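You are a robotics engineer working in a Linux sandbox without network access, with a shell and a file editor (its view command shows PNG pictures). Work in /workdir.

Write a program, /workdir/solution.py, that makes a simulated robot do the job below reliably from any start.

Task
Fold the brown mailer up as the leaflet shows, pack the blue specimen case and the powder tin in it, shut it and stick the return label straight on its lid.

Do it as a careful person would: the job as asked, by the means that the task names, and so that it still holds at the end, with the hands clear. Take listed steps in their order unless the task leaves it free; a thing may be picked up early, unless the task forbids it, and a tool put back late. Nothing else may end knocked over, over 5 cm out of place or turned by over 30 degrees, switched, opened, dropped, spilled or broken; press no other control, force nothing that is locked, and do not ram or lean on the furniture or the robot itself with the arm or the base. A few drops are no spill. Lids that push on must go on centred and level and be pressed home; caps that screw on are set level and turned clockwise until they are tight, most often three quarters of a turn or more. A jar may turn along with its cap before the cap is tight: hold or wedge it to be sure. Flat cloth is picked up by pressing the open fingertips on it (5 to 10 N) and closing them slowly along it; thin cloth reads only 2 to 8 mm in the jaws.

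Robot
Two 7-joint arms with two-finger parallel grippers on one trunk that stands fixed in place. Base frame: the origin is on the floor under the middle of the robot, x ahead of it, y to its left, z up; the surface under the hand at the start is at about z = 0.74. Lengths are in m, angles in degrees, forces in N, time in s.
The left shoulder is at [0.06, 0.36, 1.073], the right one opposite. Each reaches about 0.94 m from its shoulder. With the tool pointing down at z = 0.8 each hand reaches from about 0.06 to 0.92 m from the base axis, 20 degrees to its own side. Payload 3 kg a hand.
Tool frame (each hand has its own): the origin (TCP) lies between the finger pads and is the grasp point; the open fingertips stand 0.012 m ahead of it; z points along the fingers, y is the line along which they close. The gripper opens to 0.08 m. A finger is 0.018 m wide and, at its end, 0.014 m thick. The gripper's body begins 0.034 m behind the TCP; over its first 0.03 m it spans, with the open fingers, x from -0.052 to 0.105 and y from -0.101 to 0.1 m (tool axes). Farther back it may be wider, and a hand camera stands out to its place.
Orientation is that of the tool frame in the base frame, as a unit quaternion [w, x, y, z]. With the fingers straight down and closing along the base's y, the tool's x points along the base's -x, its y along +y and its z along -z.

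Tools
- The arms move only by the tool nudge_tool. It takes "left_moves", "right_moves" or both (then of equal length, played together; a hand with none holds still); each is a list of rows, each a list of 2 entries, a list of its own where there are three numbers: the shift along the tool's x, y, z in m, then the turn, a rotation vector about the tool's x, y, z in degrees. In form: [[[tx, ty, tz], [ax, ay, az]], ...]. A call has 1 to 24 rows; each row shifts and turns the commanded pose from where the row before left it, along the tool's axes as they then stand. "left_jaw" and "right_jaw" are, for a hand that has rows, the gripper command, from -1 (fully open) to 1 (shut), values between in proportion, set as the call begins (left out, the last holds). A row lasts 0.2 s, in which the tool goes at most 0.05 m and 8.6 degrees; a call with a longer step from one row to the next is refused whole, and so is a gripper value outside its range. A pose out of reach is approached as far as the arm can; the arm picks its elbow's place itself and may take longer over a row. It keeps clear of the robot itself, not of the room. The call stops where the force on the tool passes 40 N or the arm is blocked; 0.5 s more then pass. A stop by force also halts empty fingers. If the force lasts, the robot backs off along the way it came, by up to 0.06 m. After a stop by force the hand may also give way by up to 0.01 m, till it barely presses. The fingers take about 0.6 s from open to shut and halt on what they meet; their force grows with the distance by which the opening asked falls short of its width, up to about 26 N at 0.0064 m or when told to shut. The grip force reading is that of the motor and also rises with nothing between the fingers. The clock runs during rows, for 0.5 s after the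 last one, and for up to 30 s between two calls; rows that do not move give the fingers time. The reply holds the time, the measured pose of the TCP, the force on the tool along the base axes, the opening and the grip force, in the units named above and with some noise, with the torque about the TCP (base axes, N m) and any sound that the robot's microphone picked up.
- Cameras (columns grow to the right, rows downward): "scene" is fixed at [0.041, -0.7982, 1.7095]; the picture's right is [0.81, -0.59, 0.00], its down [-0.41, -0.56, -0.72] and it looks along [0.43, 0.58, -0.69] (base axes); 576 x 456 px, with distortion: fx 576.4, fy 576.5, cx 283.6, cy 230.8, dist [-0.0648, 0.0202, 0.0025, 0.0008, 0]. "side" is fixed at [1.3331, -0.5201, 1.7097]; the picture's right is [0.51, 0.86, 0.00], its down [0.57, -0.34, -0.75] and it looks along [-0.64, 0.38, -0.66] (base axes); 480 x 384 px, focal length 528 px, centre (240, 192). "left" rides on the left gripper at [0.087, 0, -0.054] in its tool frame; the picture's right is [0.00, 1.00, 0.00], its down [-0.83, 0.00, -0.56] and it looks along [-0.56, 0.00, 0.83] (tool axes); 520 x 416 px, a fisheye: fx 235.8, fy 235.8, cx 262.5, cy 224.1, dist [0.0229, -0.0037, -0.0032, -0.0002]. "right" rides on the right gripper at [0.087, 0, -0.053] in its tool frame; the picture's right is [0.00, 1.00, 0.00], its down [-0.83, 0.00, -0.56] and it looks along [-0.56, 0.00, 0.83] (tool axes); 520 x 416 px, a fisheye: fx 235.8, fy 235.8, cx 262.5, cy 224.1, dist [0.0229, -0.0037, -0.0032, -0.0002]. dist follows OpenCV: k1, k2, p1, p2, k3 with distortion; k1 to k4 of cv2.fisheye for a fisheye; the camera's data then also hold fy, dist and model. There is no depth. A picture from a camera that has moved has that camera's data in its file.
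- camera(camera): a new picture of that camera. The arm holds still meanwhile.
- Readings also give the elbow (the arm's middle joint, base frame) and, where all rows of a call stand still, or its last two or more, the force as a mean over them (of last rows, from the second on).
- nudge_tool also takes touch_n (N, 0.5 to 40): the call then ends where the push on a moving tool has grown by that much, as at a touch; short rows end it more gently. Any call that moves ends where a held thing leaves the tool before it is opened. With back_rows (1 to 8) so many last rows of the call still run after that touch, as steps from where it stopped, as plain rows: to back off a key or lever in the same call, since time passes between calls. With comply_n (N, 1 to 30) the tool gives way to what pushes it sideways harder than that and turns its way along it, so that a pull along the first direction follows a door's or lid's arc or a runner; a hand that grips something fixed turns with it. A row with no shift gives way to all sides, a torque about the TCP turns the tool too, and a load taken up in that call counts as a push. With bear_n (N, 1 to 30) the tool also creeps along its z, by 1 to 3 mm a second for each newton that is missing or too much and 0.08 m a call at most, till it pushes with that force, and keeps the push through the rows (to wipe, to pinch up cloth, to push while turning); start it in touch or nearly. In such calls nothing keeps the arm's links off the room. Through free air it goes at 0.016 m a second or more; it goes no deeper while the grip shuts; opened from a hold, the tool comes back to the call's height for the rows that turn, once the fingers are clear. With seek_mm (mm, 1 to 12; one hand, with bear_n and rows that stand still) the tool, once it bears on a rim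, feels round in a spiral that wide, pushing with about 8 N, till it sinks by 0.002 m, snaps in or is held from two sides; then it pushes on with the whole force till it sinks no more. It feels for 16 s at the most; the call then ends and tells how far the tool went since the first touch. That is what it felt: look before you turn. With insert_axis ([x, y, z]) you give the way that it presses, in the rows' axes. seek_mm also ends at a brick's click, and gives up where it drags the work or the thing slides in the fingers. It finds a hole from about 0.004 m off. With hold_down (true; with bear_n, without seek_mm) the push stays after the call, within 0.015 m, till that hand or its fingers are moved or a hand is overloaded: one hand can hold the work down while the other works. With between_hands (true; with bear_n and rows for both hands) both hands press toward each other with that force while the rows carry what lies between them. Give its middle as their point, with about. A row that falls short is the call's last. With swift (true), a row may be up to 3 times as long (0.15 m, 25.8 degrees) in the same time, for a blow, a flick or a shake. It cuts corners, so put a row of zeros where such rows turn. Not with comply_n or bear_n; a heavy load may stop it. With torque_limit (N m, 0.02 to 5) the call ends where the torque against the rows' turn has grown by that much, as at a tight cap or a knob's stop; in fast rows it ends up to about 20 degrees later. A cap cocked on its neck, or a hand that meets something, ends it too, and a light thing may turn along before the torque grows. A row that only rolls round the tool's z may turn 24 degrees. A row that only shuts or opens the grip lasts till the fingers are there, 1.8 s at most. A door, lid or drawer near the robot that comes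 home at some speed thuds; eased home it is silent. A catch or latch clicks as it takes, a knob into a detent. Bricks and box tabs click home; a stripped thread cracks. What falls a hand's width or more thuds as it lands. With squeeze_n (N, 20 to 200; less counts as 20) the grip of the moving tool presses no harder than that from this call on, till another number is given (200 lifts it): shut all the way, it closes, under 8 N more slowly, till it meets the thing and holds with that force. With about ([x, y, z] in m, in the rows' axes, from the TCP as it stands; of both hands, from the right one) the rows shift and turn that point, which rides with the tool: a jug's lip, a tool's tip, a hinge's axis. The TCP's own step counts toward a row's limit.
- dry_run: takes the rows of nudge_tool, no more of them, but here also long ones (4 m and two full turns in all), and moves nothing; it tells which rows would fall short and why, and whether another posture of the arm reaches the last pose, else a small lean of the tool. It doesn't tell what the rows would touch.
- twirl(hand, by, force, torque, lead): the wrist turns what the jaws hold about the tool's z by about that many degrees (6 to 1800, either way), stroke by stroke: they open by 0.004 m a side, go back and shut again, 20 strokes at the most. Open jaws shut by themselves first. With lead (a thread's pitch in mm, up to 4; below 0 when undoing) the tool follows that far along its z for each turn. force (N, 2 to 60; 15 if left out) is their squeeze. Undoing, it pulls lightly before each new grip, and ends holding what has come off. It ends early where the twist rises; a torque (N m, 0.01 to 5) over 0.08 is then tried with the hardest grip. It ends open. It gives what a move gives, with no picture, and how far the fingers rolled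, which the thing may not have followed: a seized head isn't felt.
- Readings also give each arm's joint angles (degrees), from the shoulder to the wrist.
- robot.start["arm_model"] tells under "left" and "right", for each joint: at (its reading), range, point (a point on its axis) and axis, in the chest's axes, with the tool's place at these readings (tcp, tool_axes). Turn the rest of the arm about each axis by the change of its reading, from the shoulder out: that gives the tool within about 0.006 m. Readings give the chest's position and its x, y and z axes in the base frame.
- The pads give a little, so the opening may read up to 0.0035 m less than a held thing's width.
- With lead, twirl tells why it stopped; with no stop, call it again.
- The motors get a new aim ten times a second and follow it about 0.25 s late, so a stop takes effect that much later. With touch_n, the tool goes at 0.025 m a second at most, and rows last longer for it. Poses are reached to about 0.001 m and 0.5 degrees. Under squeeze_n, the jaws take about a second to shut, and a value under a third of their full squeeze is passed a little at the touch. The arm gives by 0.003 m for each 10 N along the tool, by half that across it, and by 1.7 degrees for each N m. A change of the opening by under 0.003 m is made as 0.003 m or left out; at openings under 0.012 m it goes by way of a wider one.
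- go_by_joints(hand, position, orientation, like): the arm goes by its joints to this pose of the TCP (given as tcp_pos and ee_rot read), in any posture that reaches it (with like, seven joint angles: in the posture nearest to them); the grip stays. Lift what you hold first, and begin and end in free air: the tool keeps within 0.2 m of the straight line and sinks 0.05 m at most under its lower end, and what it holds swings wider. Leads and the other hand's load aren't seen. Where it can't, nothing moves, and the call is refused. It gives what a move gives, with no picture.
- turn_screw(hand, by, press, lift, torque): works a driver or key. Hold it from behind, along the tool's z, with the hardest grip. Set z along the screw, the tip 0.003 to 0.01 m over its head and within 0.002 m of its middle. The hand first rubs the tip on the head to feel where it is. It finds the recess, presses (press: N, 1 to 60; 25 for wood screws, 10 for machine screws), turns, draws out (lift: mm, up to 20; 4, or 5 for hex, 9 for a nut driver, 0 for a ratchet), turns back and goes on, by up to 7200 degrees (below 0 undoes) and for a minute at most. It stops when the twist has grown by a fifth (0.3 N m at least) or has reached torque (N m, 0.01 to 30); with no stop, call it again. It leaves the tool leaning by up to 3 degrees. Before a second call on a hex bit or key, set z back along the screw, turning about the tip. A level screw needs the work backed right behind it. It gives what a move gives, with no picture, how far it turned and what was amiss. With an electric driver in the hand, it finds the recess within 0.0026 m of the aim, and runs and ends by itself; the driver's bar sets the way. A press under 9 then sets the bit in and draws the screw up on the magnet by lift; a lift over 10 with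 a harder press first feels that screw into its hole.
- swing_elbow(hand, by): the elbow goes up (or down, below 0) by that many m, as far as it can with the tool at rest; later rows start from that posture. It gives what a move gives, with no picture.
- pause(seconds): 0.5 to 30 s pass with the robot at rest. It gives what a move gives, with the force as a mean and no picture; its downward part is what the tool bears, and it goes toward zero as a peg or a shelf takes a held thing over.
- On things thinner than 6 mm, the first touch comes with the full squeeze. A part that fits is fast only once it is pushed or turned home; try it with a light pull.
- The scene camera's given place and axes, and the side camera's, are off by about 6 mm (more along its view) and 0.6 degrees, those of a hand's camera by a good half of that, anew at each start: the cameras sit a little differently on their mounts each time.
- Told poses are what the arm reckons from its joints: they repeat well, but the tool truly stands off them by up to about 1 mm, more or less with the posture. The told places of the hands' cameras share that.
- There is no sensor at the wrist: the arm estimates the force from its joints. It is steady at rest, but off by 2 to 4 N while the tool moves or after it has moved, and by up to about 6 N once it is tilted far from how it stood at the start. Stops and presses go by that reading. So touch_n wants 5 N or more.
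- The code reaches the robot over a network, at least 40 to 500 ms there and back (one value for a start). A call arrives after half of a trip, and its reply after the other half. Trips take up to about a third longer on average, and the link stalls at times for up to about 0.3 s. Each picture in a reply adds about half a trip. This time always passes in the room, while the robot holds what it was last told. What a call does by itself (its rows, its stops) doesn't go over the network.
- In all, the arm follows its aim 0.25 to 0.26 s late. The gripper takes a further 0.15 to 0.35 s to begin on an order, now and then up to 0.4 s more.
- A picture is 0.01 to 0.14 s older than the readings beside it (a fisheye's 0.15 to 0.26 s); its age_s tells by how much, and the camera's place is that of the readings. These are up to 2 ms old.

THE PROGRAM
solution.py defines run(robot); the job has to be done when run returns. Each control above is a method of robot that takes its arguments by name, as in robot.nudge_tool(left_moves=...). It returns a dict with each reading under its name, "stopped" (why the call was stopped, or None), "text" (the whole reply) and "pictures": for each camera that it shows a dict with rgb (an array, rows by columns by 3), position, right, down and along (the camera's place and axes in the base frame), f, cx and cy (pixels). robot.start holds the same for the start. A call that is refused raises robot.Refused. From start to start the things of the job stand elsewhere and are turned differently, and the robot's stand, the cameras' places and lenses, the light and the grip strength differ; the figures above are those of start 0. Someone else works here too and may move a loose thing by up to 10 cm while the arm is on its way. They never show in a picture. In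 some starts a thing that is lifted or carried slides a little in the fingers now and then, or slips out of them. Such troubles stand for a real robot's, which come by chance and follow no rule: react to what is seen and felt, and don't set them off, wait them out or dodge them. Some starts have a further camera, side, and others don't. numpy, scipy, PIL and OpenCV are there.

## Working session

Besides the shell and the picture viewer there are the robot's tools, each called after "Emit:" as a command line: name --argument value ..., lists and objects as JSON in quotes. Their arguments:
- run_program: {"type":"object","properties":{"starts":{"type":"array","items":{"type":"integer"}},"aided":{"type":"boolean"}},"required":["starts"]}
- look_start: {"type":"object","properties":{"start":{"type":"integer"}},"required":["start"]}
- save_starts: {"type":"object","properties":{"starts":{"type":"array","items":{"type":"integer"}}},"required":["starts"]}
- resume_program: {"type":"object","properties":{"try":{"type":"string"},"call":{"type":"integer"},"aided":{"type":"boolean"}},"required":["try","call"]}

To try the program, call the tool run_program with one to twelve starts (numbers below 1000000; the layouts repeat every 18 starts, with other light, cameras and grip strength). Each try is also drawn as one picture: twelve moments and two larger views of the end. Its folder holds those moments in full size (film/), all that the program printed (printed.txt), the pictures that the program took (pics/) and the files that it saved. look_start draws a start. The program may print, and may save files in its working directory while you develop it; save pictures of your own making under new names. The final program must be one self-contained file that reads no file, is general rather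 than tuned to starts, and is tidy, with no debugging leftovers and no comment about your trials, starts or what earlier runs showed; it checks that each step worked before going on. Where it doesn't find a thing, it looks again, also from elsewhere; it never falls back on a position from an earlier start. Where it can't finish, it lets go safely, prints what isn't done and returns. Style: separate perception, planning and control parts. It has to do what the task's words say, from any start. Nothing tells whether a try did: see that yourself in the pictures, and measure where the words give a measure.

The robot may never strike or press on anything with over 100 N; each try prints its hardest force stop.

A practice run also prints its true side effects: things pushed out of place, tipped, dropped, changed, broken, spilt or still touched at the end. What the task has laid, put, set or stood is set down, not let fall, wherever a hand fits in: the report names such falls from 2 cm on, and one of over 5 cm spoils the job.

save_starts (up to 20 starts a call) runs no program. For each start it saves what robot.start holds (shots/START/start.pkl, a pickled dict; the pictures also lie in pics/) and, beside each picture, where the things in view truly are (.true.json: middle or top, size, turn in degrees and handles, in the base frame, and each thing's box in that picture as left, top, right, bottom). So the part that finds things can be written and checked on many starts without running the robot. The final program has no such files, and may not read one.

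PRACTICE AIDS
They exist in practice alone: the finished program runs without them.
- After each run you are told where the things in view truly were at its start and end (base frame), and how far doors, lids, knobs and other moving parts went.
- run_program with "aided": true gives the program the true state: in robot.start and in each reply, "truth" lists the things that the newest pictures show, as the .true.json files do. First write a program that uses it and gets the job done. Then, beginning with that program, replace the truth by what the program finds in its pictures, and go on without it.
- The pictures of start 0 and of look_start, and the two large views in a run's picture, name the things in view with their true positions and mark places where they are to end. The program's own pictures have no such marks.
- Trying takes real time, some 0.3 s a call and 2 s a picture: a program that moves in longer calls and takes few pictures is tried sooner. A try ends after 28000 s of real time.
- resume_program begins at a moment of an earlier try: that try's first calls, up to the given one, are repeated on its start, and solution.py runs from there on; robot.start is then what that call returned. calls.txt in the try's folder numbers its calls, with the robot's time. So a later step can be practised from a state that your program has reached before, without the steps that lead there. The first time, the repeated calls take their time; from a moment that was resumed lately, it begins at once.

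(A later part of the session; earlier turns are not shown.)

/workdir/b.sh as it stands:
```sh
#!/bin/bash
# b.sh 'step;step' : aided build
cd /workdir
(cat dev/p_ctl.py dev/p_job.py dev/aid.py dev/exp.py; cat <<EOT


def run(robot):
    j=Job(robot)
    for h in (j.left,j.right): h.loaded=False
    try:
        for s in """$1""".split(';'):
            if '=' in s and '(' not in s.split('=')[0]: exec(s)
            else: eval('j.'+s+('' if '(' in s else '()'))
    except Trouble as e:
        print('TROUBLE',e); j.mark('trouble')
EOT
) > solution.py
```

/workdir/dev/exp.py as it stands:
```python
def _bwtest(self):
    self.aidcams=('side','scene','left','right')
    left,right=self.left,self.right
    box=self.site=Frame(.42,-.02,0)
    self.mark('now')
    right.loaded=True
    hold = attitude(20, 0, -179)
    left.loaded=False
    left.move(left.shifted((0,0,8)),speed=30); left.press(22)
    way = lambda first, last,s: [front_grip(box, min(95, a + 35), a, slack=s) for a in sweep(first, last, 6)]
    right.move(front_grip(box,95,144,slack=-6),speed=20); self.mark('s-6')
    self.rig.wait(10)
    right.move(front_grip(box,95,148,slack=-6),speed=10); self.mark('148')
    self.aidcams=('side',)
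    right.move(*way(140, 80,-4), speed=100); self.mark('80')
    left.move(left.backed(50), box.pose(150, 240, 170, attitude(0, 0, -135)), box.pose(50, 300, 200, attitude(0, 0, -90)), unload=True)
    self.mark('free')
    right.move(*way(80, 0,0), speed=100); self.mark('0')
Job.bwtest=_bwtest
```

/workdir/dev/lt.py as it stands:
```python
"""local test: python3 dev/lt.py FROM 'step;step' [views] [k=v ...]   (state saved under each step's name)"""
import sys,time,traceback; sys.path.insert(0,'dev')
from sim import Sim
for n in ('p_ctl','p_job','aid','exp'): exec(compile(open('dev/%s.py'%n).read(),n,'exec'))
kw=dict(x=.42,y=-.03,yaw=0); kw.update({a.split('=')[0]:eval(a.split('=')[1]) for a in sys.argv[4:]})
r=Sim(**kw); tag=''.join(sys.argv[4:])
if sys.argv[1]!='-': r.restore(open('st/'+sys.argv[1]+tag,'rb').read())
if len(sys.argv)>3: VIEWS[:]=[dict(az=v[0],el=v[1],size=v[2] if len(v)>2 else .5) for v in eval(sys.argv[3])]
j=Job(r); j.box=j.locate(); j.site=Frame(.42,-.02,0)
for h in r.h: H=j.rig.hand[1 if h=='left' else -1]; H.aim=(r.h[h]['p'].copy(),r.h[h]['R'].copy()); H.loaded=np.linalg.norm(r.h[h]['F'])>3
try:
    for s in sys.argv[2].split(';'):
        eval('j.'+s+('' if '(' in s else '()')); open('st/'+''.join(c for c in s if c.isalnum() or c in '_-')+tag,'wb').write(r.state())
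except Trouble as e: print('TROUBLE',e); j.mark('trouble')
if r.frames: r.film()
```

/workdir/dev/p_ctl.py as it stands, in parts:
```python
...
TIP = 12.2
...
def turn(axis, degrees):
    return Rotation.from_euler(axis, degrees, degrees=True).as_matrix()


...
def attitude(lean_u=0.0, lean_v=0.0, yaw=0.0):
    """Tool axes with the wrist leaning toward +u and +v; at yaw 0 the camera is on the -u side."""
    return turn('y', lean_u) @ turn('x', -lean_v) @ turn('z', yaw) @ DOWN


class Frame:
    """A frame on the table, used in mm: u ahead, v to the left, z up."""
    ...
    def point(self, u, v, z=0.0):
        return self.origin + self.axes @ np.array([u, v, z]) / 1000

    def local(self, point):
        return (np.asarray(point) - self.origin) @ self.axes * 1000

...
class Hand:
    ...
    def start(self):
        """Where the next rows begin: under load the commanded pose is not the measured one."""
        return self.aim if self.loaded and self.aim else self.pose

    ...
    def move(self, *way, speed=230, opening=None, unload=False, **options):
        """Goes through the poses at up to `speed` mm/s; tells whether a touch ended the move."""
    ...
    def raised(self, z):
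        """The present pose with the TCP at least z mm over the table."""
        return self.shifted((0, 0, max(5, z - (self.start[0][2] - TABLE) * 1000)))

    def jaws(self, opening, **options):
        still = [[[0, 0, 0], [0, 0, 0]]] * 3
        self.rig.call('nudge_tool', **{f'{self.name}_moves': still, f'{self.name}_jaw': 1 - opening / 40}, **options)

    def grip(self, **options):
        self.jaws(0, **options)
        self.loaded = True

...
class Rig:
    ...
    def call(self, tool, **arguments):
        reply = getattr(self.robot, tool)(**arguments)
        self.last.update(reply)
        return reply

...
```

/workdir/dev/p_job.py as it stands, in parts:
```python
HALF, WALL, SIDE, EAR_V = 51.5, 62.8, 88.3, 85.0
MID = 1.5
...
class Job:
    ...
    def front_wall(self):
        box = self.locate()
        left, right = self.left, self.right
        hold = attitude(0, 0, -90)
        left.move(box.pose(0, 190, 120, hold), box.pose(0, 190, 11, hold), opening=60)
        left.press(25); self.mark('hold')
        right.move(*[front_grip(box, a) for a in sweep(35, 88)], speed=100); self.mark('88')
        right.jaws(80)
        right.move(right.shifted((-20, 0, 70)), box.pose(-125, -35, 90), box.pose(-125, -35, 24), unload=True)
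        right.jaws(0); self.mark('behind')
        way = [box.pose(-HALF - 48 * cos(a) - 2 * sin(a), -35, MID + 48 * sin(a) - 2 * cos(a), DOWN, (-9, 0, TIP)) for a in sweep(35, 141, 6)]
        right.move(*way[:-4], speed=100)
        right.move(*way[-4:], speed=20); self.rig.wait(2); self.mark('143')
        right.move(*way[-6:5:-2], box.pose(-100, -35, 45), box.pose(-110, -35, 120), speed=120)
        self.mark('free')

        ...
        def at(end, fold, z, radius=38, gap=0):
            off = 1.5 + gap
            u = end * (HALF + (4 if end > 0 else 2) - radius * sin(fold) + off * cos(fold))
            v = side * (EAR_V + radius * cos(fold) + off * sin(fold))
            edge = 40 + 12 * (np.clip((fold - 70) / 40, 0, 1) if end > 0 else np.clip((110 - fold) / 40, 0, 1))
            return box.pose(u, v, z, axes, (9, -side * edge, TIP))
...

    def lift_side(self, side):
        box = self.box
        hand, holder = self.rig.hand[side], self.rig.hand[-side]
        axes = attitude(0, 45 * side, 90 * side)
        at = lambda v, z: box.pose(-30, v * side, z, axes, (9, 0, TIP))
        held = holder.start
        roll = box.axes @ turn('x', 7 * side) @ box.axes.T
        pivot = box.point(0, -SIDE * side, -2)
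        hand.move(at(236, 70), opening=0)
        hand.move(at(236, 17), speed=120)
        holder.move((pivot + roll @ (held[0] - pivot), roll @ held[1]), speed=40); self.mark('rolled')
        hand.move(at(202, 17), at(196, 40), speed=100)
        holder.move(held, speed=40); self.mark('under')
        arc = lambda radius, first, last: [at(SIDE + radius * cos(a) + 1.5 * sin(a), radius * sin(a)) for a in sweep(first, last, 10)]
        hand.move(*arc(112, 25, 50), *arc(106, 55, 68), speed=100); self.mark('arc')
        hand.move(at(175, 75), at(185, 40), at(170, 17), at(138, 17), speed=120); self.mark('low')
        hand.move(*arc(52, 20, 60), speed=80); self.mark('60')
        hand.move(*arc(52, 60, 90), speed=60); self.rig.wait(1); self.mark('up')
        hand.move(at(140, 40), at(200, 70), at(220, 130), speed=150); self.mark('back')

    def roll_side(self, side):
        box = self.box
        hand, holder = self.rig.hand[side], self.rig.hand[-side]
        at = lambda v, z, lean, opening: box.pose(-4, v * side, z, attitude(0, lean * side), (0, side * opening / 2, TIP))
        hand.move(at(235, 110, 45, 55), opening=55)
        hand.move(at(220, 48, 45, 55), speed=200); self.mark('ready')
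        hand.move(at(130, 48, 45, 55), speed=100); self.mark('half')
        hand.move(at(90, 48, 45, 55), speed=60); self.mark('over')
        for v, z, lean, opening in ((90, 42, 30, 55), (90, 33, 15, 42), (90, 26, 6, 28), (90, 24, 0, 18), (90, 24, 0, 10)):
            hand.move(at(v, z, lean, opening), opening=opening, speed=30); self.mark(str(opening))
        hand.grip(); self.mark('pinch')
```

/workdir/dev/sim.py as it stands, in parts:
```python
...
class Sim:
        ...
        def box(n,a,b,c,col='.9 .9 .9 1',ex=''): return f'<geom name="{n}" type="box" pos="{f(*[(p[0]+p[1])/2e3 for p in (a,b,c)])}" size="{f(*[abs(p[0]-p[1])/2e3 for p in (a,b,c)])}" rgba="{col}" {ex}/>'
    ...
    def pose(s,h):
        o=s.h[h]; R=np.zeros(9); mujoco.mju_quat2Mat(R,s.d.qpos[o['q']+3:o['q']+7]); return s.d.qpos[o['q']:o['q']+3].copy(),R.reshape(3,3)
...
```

View /workdir/v/a.png

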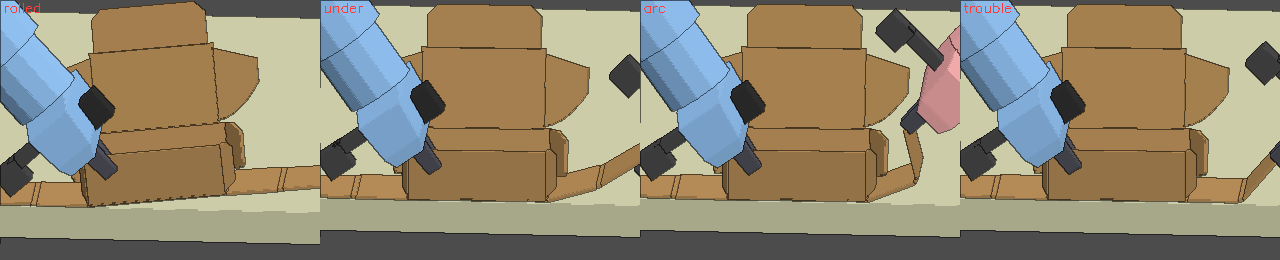

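```bash
cd /workdir && python3 - <<'E'
s=open('dev/p_job.py').read()
s=s.replace('''        held = holder.start
        roll''','''        holder.move(*[self.leaned(holder.start, a) for a in (-7, -14)], speed=60)
        held = holder.start
        roll''')
s=s.replace('''    def lift_side(''','''    def leaned(self, pose, by):
        spin = self.box.axes @ turn('y', by) @ self.box.axes.T
        hinge = self.box.point(-HALF, 0, MID)
        return hinge + spin @ (pose[0] - hinge), spin @ pose[1]

    def lift_side(''')
s=s.replace('''speed=60); self.mark('over')
''','''speed=60); self.mark('over')
        holder.move(*[self.leaned(holder.start, a) for a in (7, 15)], speed=60)
''')
open('dev/p_job.py','w').write(s)
E
python3 dev/lt.py ears-1 "lift_side(-1);roll_side(-1)" "[(-175,15,.4)]"
```

```text
rolled     t136 [ 0.423 -0.018  0.751] -88.3 tilt 6.0 fw=76 bw=73 lfe=78 lbe=62 low=6 rfe=78 rbe=61 gap261
       front wall~L f 52.0
under      t138 [ 0.423 -0.018  0.742] -88.2 tilt 0.1 fw=76 bw=73 lfe=78 lbe=62 rfe=78 rbe=61 row=16 rwt=8 riw=8 gap211
       front wall~L f 52.1, R f~R inner wall 0.5
arc        t140 [ 0.423 -0.018  0.742] -88.3 tilt 0.1 fw=76 bw=65 lfe=78 lbe=62 rfe=78 rbe=70 row=54 rwt=22 riw=12 gap171
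       front wall~L f 52.0, R f~R inner wall 0.9
low        t142 [ 0.423 -0.019  0.742] -88.4 tilt 0.1 fw=76 bw=73 lfe=78 lbe=62 rfe=78 rbe=62 row=29 rwt=22 riw=11 gap151
       front wall~L f 52.0, R f~R inner wall 0.7, R body~R inner wall 3.8, R bracket~R inner wall 6.6
60         t144 [ 0.423 -0.018  0.742] -88.3 tilt 0.1 fw=76 bw=64 lfe=78 lbe=62 rfe=79 rbe=73 row=59 rwt=11 gap134
       front wall~L f 52.0, R bracket~R inner wall 1.7, R body~R inner wall 0.4, R f~R outer wall 1.8
up         t146 [ 0.423 -0.018  0.742] -88.3 tilt 0.1 fw=76 bw=63 lfe=78 lbe=62 rfe=89 rbe=89 row=89 rwt=11 gap114
       front wall~L f 52.0, R f~R outer wall 3.0
back       t148 [ 0.423 -0.019  0.742] -88.5 tilt 0.1 fw=76 bw=70 lfe=78 lbe=62 rfe=78 rbe=66 row=44 rwt=11 gap262
       front wall~L f 52.0, R f~R outer wall 2.6, R body~R inner wall 0.2
ready      t152 [ 0.423 -0.019  0.742] -88.4 tilt 0.1 fw=76 bw=72 lfe=78 lbe=62 rfe=78 rbe=62 row=32 rwt=21 riw=11 gap214
       front wall~L f 52.0, R f~R inner wall 4.8
half       t153 [ 0.423 -0.019  0.742] -88.4 tilt 0.1 fw=76 bw=64 lfe=78 lbe=62 rfe=82 rbe=77 row=67 rwt=37 riw=36 gap130
       front wall~L f 52.0, R f~R inner wall 3.1
over       t155 [ 0.423 -0.018  0.742] -88.4 tilt 0.1 fw=76 bw=64 lfe=78 lbe=62 rfe=89 rbe=89 row=89 rwt=34 riw=32 gap98
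       front wall~L f 52.0, R f~R inner wall 1.2, R f~R outer wall 3.5
55         t157 [ 0.423 -0.018  0.742] -88.4 tilt 0.1 fw=91 bw=65 lfe=78 lbe=62 rfe=90 rbe=89 row=89 rwt=46 riw=46 gap52
       front wall~L f 52.0, R f~R outer wall 3.8, R f~R inner wall 1.1
42         t158 [ 0.423 -0.017  0.742] -88.1 tilt 0.1 fw=91 bw=65 lfe=78 lbe=62 rfe=89 rbe=88 row=87 rwt=62 riw=65 gap29
       front wall~L f 52.0, R f~R outer wall 15.1, R f~R inner wall 2.2
28         t159 [ 0.423 -0.017  0.742] -88.2 tilt 0.1 fw=91 bw=65 lfe=78 lbe=62 rfe=90 rbe=89 row=89 rwt=53 riw=99 gap25
       front wall~L f 52.0, R f~R outer wall 20.5, R f~R inner wall 4.8
18         t159 [ 0.422 -0.018  0.742] -88.2 tilt 0.1 fw=91 bw=65 lfe=78 lbe=62 rfe=90 rbe=89 row=90 rwt=50 riw=115 gap21
       front wall~L f 52.0, R f~R outer wall 20.4, R f~R inner wall 13.4
10         t160 [ 0.423 -0.019  0.742] -88.3 tilt 0.1 fw=91 bw=65 lfe=78 lbe=62 rfe=90 rbe=90 row=90 rwt=55 riw=119 gap24
       front wall~L f 52.0, R f~R outer wall 22.5, R f~R inner wall 24.5, R body~R wall top 5.0
pinch      t161 [ 0.423 -0.018  0.742] -88.2 tilt 0.1 fw=91 bw=65 lfe=78 lbe=62 rfe=90 rbe=90 row=90 rwt=58 riw=120 gap25
       front wall~L f 52.0, R f~R outer wall 26.8, R body~R wall top 11.1, R f~R inner wall 28.0
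```

View /workdir/v/a.png

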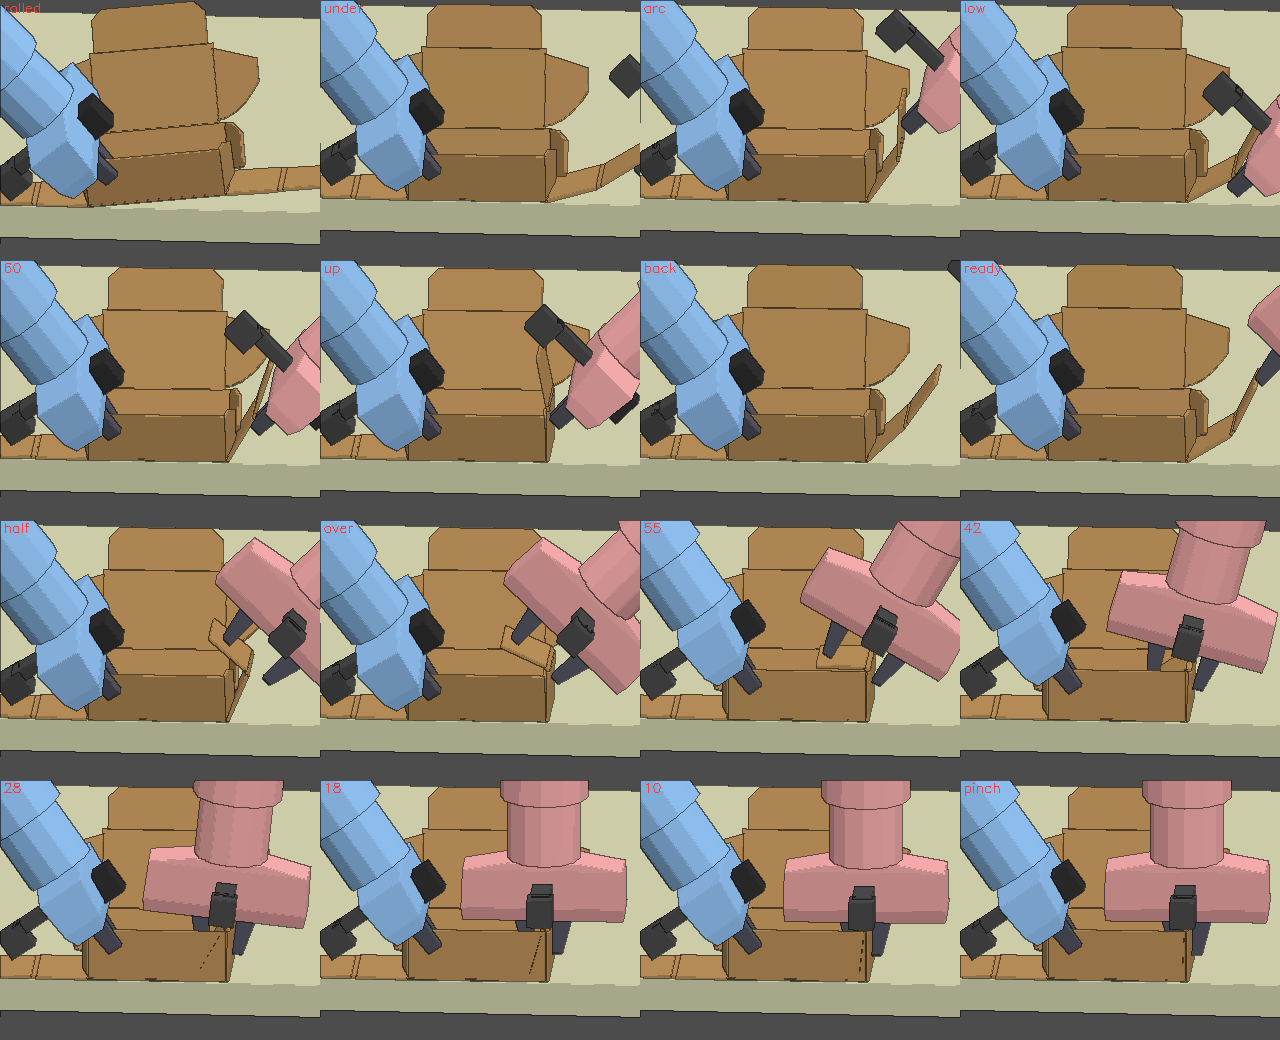

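```bash
cd /workdir && python3 - <<'E'
s=open('dev/p_job.py').read()
s=s.replace("hand.move(at(175, 75), at(185, 40), at(170, 17), at(138, 17), speed=120); self.mark('low')","hand.move(at(165, 55), at(160, 25), at(138, 20), speed=120); self.mark('low')")
s=s.replace("hand.move(at(235, 110, 45, 55), opening=55)\n        hand.move(at(220, 48, 45, 55), speed=200); self.mark('ready')","hand.move(at(255, 110, 45, 55), opening=55)\n        hand.move(at(250, 45, 45, 55), speed=200); self.mark('ready')")
a=s.index("        for v, z, lean, opening in ((90, 42")
s=s[:a]+'''        before = 55
        for v, z, lean, opening in ((90.5, 42, 30, 55), (90.5, 34, 15, 42), (90.5, 28, 6, 28), (90.5, 26, 0, 18), (90.5, 26, 0, 10)):
            hand.move(at(v, z, lean, opening), opening=before, speed=40); self.mark(str(opening))
            before = opening
        hand.grip(); self.mark('pinch')
'''
s=s.replace("        right.move(*way[-6:5:-2], box.pose(-100, -35, 45), box.pose(-110, -35, 120), speed=120)","        right.move(*way[-6:5:-2], box.pose(-100, -35, 45), box.pose(-110, -35, 120), speed=120)")
open('dev/p_job.py','w').write(s)
E
python3 dev/lt.py ears-1 "lift_side(-1);roll_side(-1)" "[]" | cut -c1-140; echo > dev/exp.py; ./b.sh "take_front_wall;back_wall;front_wall;hold_front(-1);ears(1);let_go(-1);hold_front(1,35,60,53);ears(-1)"
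```

```text
rolled     t136 [ 0.423 -0.018  0.751] -88.3 tilt 6.0 fw=76 bw=73 lfe=78 lbe=62 low=6 rfe=78 rbe=61 gap261
       front wall~L f 52.0
under      t138 [ 0.423 -0.018  0.742] -88.2 tilt 0.1 fw=76 bw=73 lfe=78 lbe=62 rfe=78 rbe=61 row=16 rwt=8 riw=8 gap211
       front wall~L f 52.1, R f~R inner wall 0.5
arc        t140 [ 0.423 -0.018  0.742] -88.3 tilt 0.1 fw=76 bw=65 lfe=78 lbe=62 rfe=78 rbe=70 row=54 rwt=22 riw=12 gap171
       front wall~L f 52.0, R f~R inner wall 0.9
low        t141 [ 0.423 -0.018  0.742] -88.3 tilt 0.1 fw=76 bw=73 lfe=78 lbe=62 rfe=78 rbe=61 row=28 rwt=38 gap151
       front wall~L f 52.2, R f~R inner wall 25.8, R body~R inner wall 19.7, R f~R wall top 1.3
60         t143 [ 0.423 -0.018  0.742] -88.2 tilt 0.1 fw=76 bw=64 lfe=78 lbe=62 rfe=79 rbe=73 row=59 rwt=38 gap135
       front wall~L f 52.0, R f~R outer wall 1.7
up         t146 [ 0.423 -0.018  0.742] -88.1 tilt 0.1 fw=76 bw=64 lfe=78 lbe=62 rfe=89 rbe=89 row=89 rwt=37 gap114
       front wall~L f 52.0, R f~R outer wall 4.1
back       t148 [ 0.423 -0.018  0.742] -88.4 tilt 0.1 fw=76 bw=71 lfe=78 lbe=62 rfe=78 rbe=66 row=44 rwt=37 gap262
       front wall~L f 52.0, R f~R outer wall 2.7
ready      t151 [ 0.423 -0.019  0.742] -88.4 tilt 0.1 fw=76 bw=71 lfe=78 lbe=62 rfe=78 rbe=66 row=43 rwt=37 gap241
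       front wall~L f 52.0
half       t153 [ 0.423 -0.019  0.742] -88.4 tilt 0.1 fw=76 bw=65 lfe=78 lbe=62 rfe=82 rbe=78 row=68 rwt=53 riw=14 gap131
       front wall~L f 52.0, R f~R inner wall 0.7
over       t154 [ 0.423 -0.018  0.742] -88.3 tilt 0.1 fw=76 bw=64 lfe=78 lbe=62 rfe=89 rbe=89 row=89 rwt=45 riw=20 gap98
       front wall~L f 52.0, R f~R inner wall 1.2, R f~R outer wall 6.3
55         t156 [ 0.423 -0.018  0.742] -88.3 tilt 0.1 fw=91 bw=65 lfe=78 lbe=62 rfe=89 rbe=89 row=88 rwt=54 riw=37 gap53
       front wall~L f 52.0, R f~R outer wall 4.5, R f~R inner wall 1.2
42         t157 [ 0.423 -0.018  0.742] -88.4 tilt 0.1 fw=91 bw=65 lfe=78 lbe=62 rfe=89 rbe=87 row=85 rwt=56 riw=66 gap28
       front wall~L f 52.0, R f~R inner wall 2.4, R f~R outer wall 3.1
28         t158 [ 0.423 -0.018  0.742] -88.5 tilt 0.1 fw=91 bw=65 lfe=78 lbe=62 rfe=89 rbe=88 row=88 rwt=59 riw=84 gap24
       front wall~L f 52.0, R f~R inner wall 4.3, R f~R outer wall 4.4
18         t159 [ 0.423 -0.019  0.742] -88.7 tilt 0.1 fw=91 bw=65 lfe=78 lbe=62 rfe=90 rbe=89 row=89 rwt=50 riw=108 gap20
       front wall~L f 52.0, R f~R inner wall 8.5
10         t159 [ 0.423 -0.021  0.742] -88.9 tilt 0.1 fw=91 bw=65 lfe=78 lbe=62 rfe=90 rbe=90 row=89 rwt=51 riw=114 gap22
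       front wall~L f 52.0, R f~R inner wall 15.8, R f~R outer wall 7.7
pinch      t161 [ 0.423 -0.019  0.742] -88.6 tilt 0.1 fw=91 bw=65 lfe=78 lbe=62 rfe=90 rbe=90 row=90 rwt=57 riw=120 gap25
       front wall~L f 52.1, R f~R outer wall 29.4, R f~R inner wall 29.8
```

Emit:
run_program --starts '[0]' --aided true

```text
start 0: the program ran to its end; ended at 203 s after 112 calls; force stops 0; side effects: parcel front is still touched; picture: runs/027_start0/film.png
truly, at the start (base frame, m): brown mailer middle [0.535, -0.007, 0.741], turned -93.0 degrees; blue specimen case middle [0.519, 0.277, 0.749], turned -102.0 degrees; brown mailer inside top [0.539, -0.007, 0.743], turned -93.0 degrees; powder tin middle [0.634, 0.325, 0.749], turned -96.0 degrees; return label middle [0.531, -0.348, 0.816], turned -86.0 degrees; brown mailer right wall top middle [0.526, -0.162, 0.741], turned to -0.0 degrees (shut 90.0, open 0.0); brown mailer right outer wall middle [0.528, -0.127, 0.741], turned to -0.0 degrees (shut 90.0, open 0.0); brown mailer right inner wall middle [0.524, -0.196, 0.741], turned to -0.0 degrees (shut 90.0, open 0.0); brown mailer right front ear middle [0.447, -0.11, 0.741], turned to -0.0 degrees (shut 90.0, open 0.0); brown mailer right back ear middle [0.61, -0.119, 0.741], turned to 0.0 degrees (shut 90.0, open 0.0); label feeder middle [0.574, -0.346, 0.777], turned -86.0 degrees; brown mailer left inner wall middle [0.545, 0.181, 0.741], turned to -0.0 degrees (shut 90.0, open 0.0); brown mailer front wall middle [0.452, -0.002, 0.741], turned to 0.0 degrees (shut 90.0, open 0.0); brown mailer back wall middle [0.618, -0.012, 0.741], turned to -0.0 degrees (shut 90.0, open 0.0); brown mailer left wall top middle [0.543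, 0.147, 0.741], turned to -0.0 degrees (shut 90.0, open 0.0); brown mailer right lid wing middle [0.693, -0.116, 0.741], turned to 0.0 degrees (shut 90.0, open 0.0)
truly, at the end (base frame, m): brown mailer middle [0.429, -0.02, 0.742], turned -90.0 degrees; blue specimen case middle [0.519, 0.277, 0.749], turned -102.0 degrees; brown mailer inside top [0.433, -0.02, 0.743], turned -90.0 degrees; powder tin middle [0.634, 0.325, 0.749], turned -96.0 degrees; return label middle [0.531, -0.348, 0.816], turned -86.0 degrees; brown mailer left front ear middle [0.399, 0.066, 0.772], turned to 85.5 degrees (shut 90.0, open 0.0); brown mailer right inner wall middle [0.43, -0.209, 0.742], turned to -0.0 degrees (shut 90.0, open 0.0); brown mailer front wall middle [0.377, -0.02, 0.773], turned to 89.9 degrees (shut 90.0, open 0.0); brown mailer right wall top middle [0.43, -0.175, 0.742], turned to -0.0 degrees (shut 90.0, open 0.0); brown mailer right outer wall middle [0.429, -0.14, 0.742], turned to 0.0 degrees (shut 90.0, open 0.0); brown mailer left outer wall middle [0.428, 0.1, 0.742], turned to 0.0 degrees (shut 90.0, open 0.0); brown mailer left back ear middle [0.468, 0.073, 0.776], turned to 68.7 degrees (shut 90.0, open 0.0); brown mailer right front ear middle [0.4, -0.107, 0.772], turned to 86.1 degrees (shut 90.0, open 0.0); brown mailer left wall top middle [0.428, 0.135, 0.742], turned to -0.1 degrees (shut 90.0, open 0.0); brown mailer right back ear middle [0.469, -0.114, 0.776], turned to 67.0 degrees (shut 90.0, open 0.0); brown mailer back wall middle [0.489, -0.02, 0.772], turned to 73.7 degrees (shut 90.0, open 0.0)
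truly, parts that move: brown mailer right wall top turns from 90 (shut) to 0 (open) degrees: -0 at the start, -0.1 to -0 on the way, -0 at the end; brown mailer right outer wall turns from 90 (shut) to 0 (open) degrees: -0 at the start, -3.3 to 0.3 on the way, 0 at the end; brown mailer right inner wall turns from 90 (shut) to 0 (open) degrees: -0 at the start, -0 to -0 on the way, -0 at the end; brown mailer right front ear turns from 90 (shut) to 0 (open) degrees: -0 at the start, -1.2 to 151.2 on the way, 86.1 at the end; brown mailer right back ear turns from 90 (shut) to 0 (open) degrees: 0 at the start, 0 to 119.6 on the way, 67 at the end; brown mailer left inner wall turns from 90 (shut) to 0 (open) degrees: -0 at the start, -0 to 0.2 on the way, 0.1 at the end; brown mailer front wall turns from 90 (shut) to 0 (open) degrees: 0 at the start, -46 to 135.3 on the way, 89.9 at the end; brown mailer back wall turns from 90 (shut) to 0 (open) degrees: -0 at the start, -0 to 137.8 on the way, 73.7 at the end
       t68 [0.426, -0.022, 0.742] -0.6 tilt 0 fw=33 bw=66 F [0 2 2] [4 1 0] w 60.1 2.9
hold     t75 [0.425, -0.022, 0.742] -1.0 tilt 0 fw=33 F [-1  4 19] [ 6  1 -2] w 60.1 2.9
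88       t78 [0.427, -0.022, 0.741] -0.3 tilt 0 fw=86 bw=66 F [ 0  3 19] [ 0 -2  8] w 60.1 2.9
behind   t87 [0.427, -0.022, 0.742] -0.7 tilt 0 fw=44 bw=66 F [ 0  4 19] [1 2 0] w 60.1 0.0
143      t97 [0.431, -0.022, 0.741] 0.7 tilt 0 fw=135 bw=66 F [ 1  2 19] [-2  1  2] w 60.1 0.0
free     t100 [0.431, -0.022, 0.742] 0.3 tilt 0 fw=76 bw=66 F [ 2  2 18] [0 0 1] w 60.1 0.0
holding  t109 [0.429, -0.022, 0.742] -0.0 tilt 0 fw=90 bw=66 F [ 1  2 17] [-2 -1  9] w 60.1 2.9
before   t121 [0.429, -0.022, 0.742] 0.3 tilt 0 fw=90 bw=66 F [-2  1  2] [0 0 6] w 80.1 2.9
90       t124 [0.43, -0.022, 0.742] -0.3 tilt 0 lfe=89 fw=90 bw=66 F [0 5 3] [-1  0  8] w 80.1 2.9
150      t130 [0.429, -0.022, 0.741] 0.3 tilt 0 lfe=150 fw=90 bw=66 F [0 2 2] [-2 -1  8] w 80.1 2.9
front ear t134 [0.429, -0.022, 0.742] 0.3 tilt 0 fw=90 lfe=86 bw=66 F [-1  2  4] [-2  0 10] w 80.1 2.9
behind   t136 [0.429, -0.022, 0.741] 0.3 tilt 0 fw=90 lfe=86 bw=66 F [-3  2  2] [-2  0 10] w 80.1 2.9
60       t139 [0.428, -0.021, 0.741] 0.6 tilt 0 lfe=86 fw=90 lbe=57 bw=82 F [1 3 2] [-1  0  7] w 80.1 2.9
top      t144 [0.429, -0.022, 0.741] -0.0 tilt 0 lfe=86 fw=90 lbe=122 bw=77 F [0 3 4] [-1  0  6] w 80.1 2.9
back ear t148 [0.429, -0.022, 0.742] 0.3 tilt 0 fw=90 lfe=86 lbe=69 bw=73 F [-1  1  3] [-2 -1  8] w 80.1 2.9
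holding  t165 [0.429, -0.02, 0.742] 0.0 tilt 0 lfe=86 fw=90 lbe=69 bw=70 F [ 0  2 14] [1 1 0] w 2.9 39.8
before   t175 [0.429, -0.02, 0.742] 0.7 tilt 0 lfe=86 fw=90 lbe=69 bw=70 F [ 1  3 15] [ 2 -3  4] w 2.9 79.8
90       t179 [0.43, -0.02, 0.742] 1.0 tilt 0 rfe=87 lfe=86 fw=90 lbe=69 bw=70 F [ 0  3 15] [-1 -1  5] w 2.9 79.8
150      t184 [0.429, -0.02, 0.742] 0.7 tilt 0 rfe=151 lfe=86 fw=90 lbe=69 bw=70 F [-1  3 14] [ 3 -1  2] w 2.9 80.1
front ear t188 [0.429, -0.02, 0.742] 0.7 tilt 0 lfe=86 fw=90 rfe=86 lbe=69 bw=70 F [-1  4 15] [ 0 -1  4] w 2.9 79.8
behind   t190 [0.429, -0.02, 0.742] 0.7 tilt 0 lfe=86 fw=90 rfe=86 lbe=69 F [-1  2 13] [ 2 -1  3] w 2.9 79.8
60       t193 [0.429, -0.02, 0.742] 0.3 tilt 0 rfe=86 lfe=86 rbe=57 fw=90 lbe=69 bw=81 F [-1  3 11] [ 3 -5  2] w 2.9 79.8
top      t199 [0.429, -0.02, 0.742] 0.3 tilt 0 rfe=86 lfe=86 fw=90 rbe=119 lbe=69 bw=77 F [-1  2 12] [ 0 -2  4] w 2.9 79.8
back ear t202 [0.429, -0.02, 0.742] 0.3 tilt 0 lfe=86 fw=90 lbe=69 rfe=86 rbe=67 bw=74 F [-2  3 13] [ 2 -1  2] w 2.9 79.8
```

```bash
cd /workdir && python3 - <<'E'
s=open('dev/p_job.py').read()
s=s.replace("hand.move(at(165, 55), at(160, 25), at(138, 20), speed=120); self.mark('low')","hand.move(at(142, 72), at(145, 46), at(135, 32), speed=100); self.mark('low')")
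s=s.replace("*arc(52, 20, 60)","*arc(55, 36, 60)").replace("*arc(52, 60, 90)","*arc(55, 60, 89)")
open('dev/p_job.py','w').write(s)
s=open('b.sh').read()
s=s.replace("    for h in (j.left,j.right): h.loaded=False\n","    if robot.start['clock']>1:\n        j.box=j.locate(); j.site=Frame(.42,-.02,0)\n        for h in (j.left,j.right): h.loaded=h.width<12 and h.width>1\n")
open('b.sh','w').write(s)
E
python3 dev/lt.py ears-1 "lift_side(-1)" "[]" | cut -c1-140; ./b.sh "lift_side(-1);roll_side(-1)"
```

```text
rolled     t136 [ 0.423 -0.018  0.751] -88.3 tilt 6.0 fw=76 bw=73 lfe=78 lbe=62 low=6 rfe=78 rbe=61 gap261
       front wall~L f 52.0
under      t138 [ 0.423 -0.018  0.742] -88.2 tilt 0.1 fw=76 bw=73 lfe=78 lbe=62 rfe=78 rbe=61 row=16 rwt=8 riw=8 gap211
       front wall~L f 52.1, R f~R inner wall 0.5
arc        t140 [ 0.423 -0.018  0.742] -88.3 tilt 0.1 fw=76 bw=65 lfe=78 lbe=62 rfe=78 rbe=70 row=54 rwt=22 riw=12 gap171
       front wall~L f 52.0, R f~R inner wall 0.9
low        t141 [ 0.423 -0.019  0.742] -88.4 tilt 0.1 fw=76 bw=71 lfe=78 lbe=62 rfe=78 rbe=62 row=37 rwt=21 riw=4 gap150
       front wall~L f 52.0, R f~R inner wall 1.2, R body~R inner wall 0.4
60         t142 [ 0.423 -0.018  0.742] -88.3 tilt 0.1 fw=76 bw=64 lfe=78 lbe=62 rfe=79 rbe=73 row=59 rwt=17 gap137
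       front wall~L f 52.0, R body~R inner wall 0.3, R f~R outer wall 1.6
up         t145 [ 0.423 -0.018  0.742] -88.2 tilt 0.1 fw=76 bw=64 lfe=78 lbe=62 rfe=89 rbe=89 row=88 rwt=16 gap116
       front wall~L f 52.0, R f~R outer wall 2.5
back       t147 [ 0.423 -0.019  0.742] -88.5 tilt 0.1 fw=76 bw=71 lfe=78 lbe=62 rfe=78 rbe=66 row=43 rwt=16 gap262
       front wall~L f 52.0, R f~R outer wall 1.9
```

Emit:
resume_program --try "027_start0" --call 112 --aided true

```text
start 0: the program ran to its end; ended at 249 s after 40 calls; force stops 0; side effects: parcel front is still touched; parcel right side is still touched; parcel right inner is still touched; picture: runs/028_start0/film.png
truly, at the start (base frame, m): brown mailer middle [0.535, -0.007, 0.741], turned -93.0 degrees; blue specimen case middle [0.519, 0.277, 0.749], turned -102.0 degrees; brown mailer inside top [0.539, -0.007, 0.743], turned -93.0 degrees; powder tin middle [0.634, 0.325, 0.749], turned -96.0 degrees; return label middle [0.531, -0.348, 0.816], turned -86.0 degrees; brown mailer right wall top middle [0.526, -0.162, 0.741], turned to -0.0 degrees (shut 90.0, open 0.0); brown mailer right outer wall middle [0.528, -0.127, 0.741], turned to -0.0 degrees (shut 90.0, open 0.0); brown mailer right inner wall middle [0.524, -0.196, 0.741], turned to -0.0 degrees (shut 90.0, open 0.0); brown mailer right front ear middle [0.447, -0.11, 0.741], turned to -0.0 degrees (shut 90.0, open 0.0); brown mailer right back ear middle [0.61, -0.119, 0.741], turned to 0.0 degrees (shut 90.0, open 0.0); label feeder middle [0.574, -0.346, 0.777], turned -86.0 degrees; brown mailer left inner wall middle [0.545, 0.181, 0.741], turned to -0.0 degrees (shut 90.0, open 0.0); brown mailer front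 wall middle [0.452, -0.002, 0.741], turned to 0.0 degrees (shut 90.0, open 0.0); brown mailer back wall middle [0.618, -0.012, 0.741], turned to -0.0 degrees (shut 90.0, open 0.0); brown mailer left wall top middle [0.543, 0.147, 0.741], turned to -0.0 degrees (shut 90.0, open 0.0); brown mailer right lid wing middle [0.693, -0.116, 0.741], turned to 0.0 degrees (shut 90.0, open 0.0)
truly, at the end (base frame, m): brown mailer middle [0.43, -0.02, 0.742], turned -90.0 degrees; blue specimen case middle [0.519, 0.277, 0.749], turned -102.0 degrees; brown mailer inside top [0.434, -0.02, 0.743], turned -90.0 degrees; powder tin middle [0.634, 0.325, 0.749], turned -96.0 degrees; return label middle [0.529, -0.349, 0.815], turned -79.0 degrees; brown mailer right inner wall middle [0.43, -0.102, 0.777], turned to 119.3 degrees (shut 90.0, open 0.0); brown mailer right outer wall middle [0.43, -0.108, 0.773], turned to 90.4 degrees (shut 90.0, open 0.0); brown mailer right front ear middle [0.402, -0.105, 0.771], turned to 89.8 degrees (shut 90.0, open 0.0); brown mailer right wall top middle [0.43, -0.105, 0.806], turned to 60.3 degrees (shut 90.0, open 0.0); brown mailer left front ear middle [0.4, 0.066, 0.771], turned to 85.5 degrees (shut 90.0, open 0.0); brown mailer right back ear middle [0.474, -0.105, 0.778], turned to 89.9 degrees (shut 90.0, open 0.0); brown mailer front wall middle [0.379, -0.021, 0.773], turned to 91.1 degrees (shut 90.0, open 0.0); brown mailer left outer wall middle [0.429, 0.1, 0.742], turned to 0.6 degrees (shut 90.0, open 0.0); brown mailer left back ear middle [0.474, 0.073, 0.778], turned to 68.7 degrees (shut 90.0, open 0.0); brown mailer back wall middle [0.494, -0.02, 0.77], turned to 65.2 degrees (shut 90.0, open 0.0); brown mailer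 left wall top middle [0.428, 0.135, 0.742], turned to -0.1 degrees (shut 90.0, open 0.0)
truly, parts that move: brown mailer right wall top turns from 90 (shut) to 0 (open) degrees: -0 at the start, -0.1 to 66.1 on the way, 60.3 at the end; brown mailer right outer wall turns from 90 (shut) to 0 (open) degrees: -0 at the start, -3.3 to 97.6 on the way, 90.4 at the end; brown mailer right inner wall turns from 90 (shut) to 0 (open) degrees: -0 at the start, -0 to 119.3 on the way, 119.3 at the end; brown mailer right front ear turns from 90 (shut) to 0 (open) degrees: -0 at the start, -1.2 to 151.2 on the way, 89.8 at the end; brown mailer right back ear turns from 90 (shut) to 0 (open) degrees: 0 at the start, 0 to 119.6 on the way, 89.9 at the end; brown mailer left inner wall turns from 90 (shut) to 0 (open) degrees: -0 at the start, -0 to 0.2 on the way, 0.1 at the end; brown mailer front wall turns from 90 (shut) to 0 (open) degrees: 0 at the start, -46 to 135.3 on the way, 91.1 at the end; brown mailer back wall turns from 90 (shut) to 0 (open) degrees: -0 at the start, -0 to 137.8 on the way, 65.2 at the end
rolled   t208 [0.43, -0.019, 0.751] 0.3 tilt 6 lfe=86 fw=75 low=6 lbe=69 bw=74 rfe=86 F [-1  1 12] [ 0 -2  2] w 2.9 0.0
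under    t212 [0.429, -0.019, 0.742] 0.3 tilt 0 riw=8 lfe=86 fw=75 rwt=9 row=15 lbe=69 rfe=86 rbe=67 bw=74 F [-2  3 15] [ 3 -4  2] w 2.9 0.0
arc      t214 [0.429, -0.019, 0.742] 0.3 tilt 0 riw=7 lfe=86 rwt=8 fw=75 rfe=86 row=62 rbe=76 lbe=69 F [ 0  4 15] [ 1 -4  1] w 2.9 0.0
low      t217 [0.429, -0.019, 0.742] 0.3 tilt 0 rwt=3 lfe=86 row=42 fw=76 rfe=86 rbe=67 lbe=69 bw=68 F [ 0  3 14] [ 3 -2  2] w 2.9 0.0
60       t219 [0.429, -0.019, 0.742] 0.3 tilt 0 lfe=86 row=60 rfe=86 fw=76 rbe=74 lbe=69 F [ 0  3 15] [ 1 -3  1] w 2.9 0.0
up       t223 [0.429, -0.019, 0.742] 0.3 tilt 0 rfe=89 row=89 lfe=86 fw=76 rbe=89 lbe=69 F [ 0  2 15] [ 1 -3  3] w 2.9 0.0
back     t226 [0.429, -0.02, 0.742] 0.3 tilt 0 lfe=86 fw=76 lbe=69 bw=66 rfe=86 row=46 F [ 0  3 14] [ 0 -4  1] w 2.9 0.0
ready    t230 [0.429, -0.02, 0.742] 0.3 tilt 0 lfe=86 fw=76 lbe=69 row=46 bw=66 rfe=86 F [ 0  2 15] [ 2 -2  3] w 2.9 55.1
half     t233 [0.429, -0.02, 0.742] 0.3 tilt 0 rwt=8 lfe=86 riw=6 row=91 fw=76 rfe=94 rbe=92 lbe=69 F [ 0  3 14] [ 2 -4  3] w 2.9 54.9
over     t235 [0.43, -0.019, 0.741] 0.7 tilt 0 rwt=34 riw=12 lfe=86 row=98 rfe=127 fw=75 rbe=108 bw=66 lbe=69 F [ 0  4 14] [ 1 -3  4] w 2.9 55.1
55       t238 [0.429, -0.019, 0.741] 0.7 tilt 0 rwt=56 riw=34 row=90 lfe=86 rfe=90 rbe=90 fw=91 lbe=69 bw=65 F [-3  4 14] [ 2 -1  5] w 2.9 55.1
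42       t240 [0.429, -0.019, 0.741] 0.7 tilt 0 riw=63 rwt=58 row=89 rfe=89 lfe=86 rbe=89 fw=91 bw=65 lbe=69 F [-2  2 14] [1 1 5] w 2.9 55.4
28       t242 [0.429, -0.019, 0.741] 0.7 tilt 0 riw=79 row=87 rwt=65 rfe=89 lfe=86 rbe=88 fw=91 lbe=69 bw=65 F [-4  2 14] [-1  2  3] w 2.9 42.6
18       t244 [0.429, -0.019, 0.742] 0.3 tilt 0 riw=96 row=89 rfe=89 rwt=66 lfe=86 rbe=89 fw=91 lbe=69 bw=65 F [-3  2 14] [-1  3  1] w 2.9 27.8
10       t246 [0.429, -0.02, 0.742] -0.0 tilt 0 riw=106 row=90 rfe=89 rwt=65 lfe=86 rbe=89 fw=91 lbe=69 bw=65 F [ 0 -1 12] [0 6 0] w 2.9 18.7
pinch    t248 [0.43, -0.02, 0.742] 0.3 tilt 0 riw=119 row=90 rfe=90 rwt=61 lfe=86 rbe=90 fw=91 lbe=69 bw=65 F [ 0  0 11] [0 2 1] w 2.9 9.1
```

```bash
cd /workdir
cat > dev/exp.py <<'E'
def _cap(self,side=-1):
    box=self.box; hand,free=self.rig.hand[side],self.rig.hand[-side]
    hand.jaws(20); hand.loaded=False
    free.jaws(40); free.move(free.raised(120),unload=True); self.mark('loose')
    ax=attitude(45,0,-179)
    free.move(box.pose(20,200,200,attitude(0,0,-110)),box.pose(160,180,180,attitude(30,0,-170)),box.pose(150,30,55,ax,(-9,0,TIP)),opening=0); self.mark('behind')
    free.move(box.pose(52,30,52,ax,(-9,0,TIP)),speed=50); self.mark('pushed')
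    hand.jaws(13); self.mark('13')
    still=[[[0,0,0],[0,0,0]]]*15
    for F in (12,25):
        r=self.rig.call('nudge_tool',**{hand.name+'_moves':still},bear_n=F); self.mark('bear'); print(r['text'][-200:] if 'click' in r['text'] else '',np.round(box.local(hand.pose[0]),1))
    r=self.rig.call('nudge_tool',**{hand.name+'_moves':still,hand.name+'_jaw':1}); self.mark('pinch'); print(r['text'][-200:] if 'click' in r['text'] else '')
    r=self.rig.call('nudge_tool',**{hand.name+'_moves':still},bear_n=28); self.mark('bear'); print(r['text'][-200:] if 'click' in r['text'] else '')
Job.cap=_cap
E
python3 dev/lt.py ears-1 "lift_side(-1);roll_side(-1)" "[]" >/dev/null; python3 dev/lt.py roll_side-1 "cap" "[(100,15,.45)]" | cut -c1-200; ./b.sh "cap"
```

```text
loose      t163 [ 0.422 -0.025  0.742] -88.5 tilt 0.1 fw=91 bw=66 lfe=78 lbe=62 rfe=90 rbe=89 row=90 rwt=46 riw=116 gap29
       front wall~L f 52.0, R f~R outer wall 25.0, R f~R inner wall 30.3
behind     t167 [ 0.422 -0.025  0.742] -88.4 tilt 0.1 fw=90 bw=66 lfe=78 lbe=62 rfe=90 rbe=89 row=90 rwt=46 riw=116 gap126
       R f~R outer wall 8.5, R f~R inner wall 8.7
pushed     t169 [ 0.406 -0.026  0.744] -78.6 tilt 1.2 fw=90 bw=66 l=20 lfe=78 lbe=62 rfe=90 rbe=90 row=89 rwt=48 riw=115 gap31
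       R f~R outer wall 16.5, R f~R inner wall 13.9, L block~lid 1.3, back wall~L f 11.1
13         t171 [ 0.406 -0.025  0.743] -78.3 tilt 1.2 fw=90 bw=66 l=19 lfe=78 lbe=62 rfe=90 rbe=90 row=90 rwt=48 riw=120 gap30
       R f~R outer wall 26.3, R f~R inner wall 19.4, back wall~L f 5.3, L block~lid 0.8
bear       t174 [ 0.406 -0.024  0.742] -78.2 tilt 1.0 fw=90 bw=66 l=19 lfe=78 lbe=62 rfe=90 rbe=90 row=90 rwt=51 riw=118 gap30
       back wall~L f 6.2, L block~lid 0.7, R f~R outer wall 26.5, R f~R inner wall 19.4
 [ -2.6 -86.   38.2]
bear       t178 [ 0.404 -0.023  0.742] -77.1 tilt 0.6 fw=90 bw=66 l=20 lfe=78 lbe=62 rfe=90 rbe=90 row=90 rwt=56 riw=116 gap29
       back wall~L f 7.4, L block~lid 0.9, R f~R outer wall 26.3, R f~R inner wall 22.4, R body~R wall top 20.6
 [ -2.7 -85.3  35.5]
pinch      t181 [ 0.403 -0.02   0.742] -77.1 tilt 0.6 fw=89 bw=66 l=20 lfe=78 lbe=61 rfe=90 rbe=90 row=90 rwt=56 riw=124 gap30
       back wall~L f 7.5, L block~lid 0.9, R f~R outer wall 32.6, R body~R wall top 27.5, R f~R inner wall 38.6

bear       t185 [ 0.402 -0.02   0.743] -76.8 tilt 1.3 fw=89 bw=64 l=22 lfe=78 lbe=61 rfe=90 rbe=90 row=90 rwt=56 riw=124 gap30
       back wall~L f 9.1, L block~lid 1.0, R f~R outer wall 28.9, R body~R wall top 23.7, R f~R inner wall 41.0
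```

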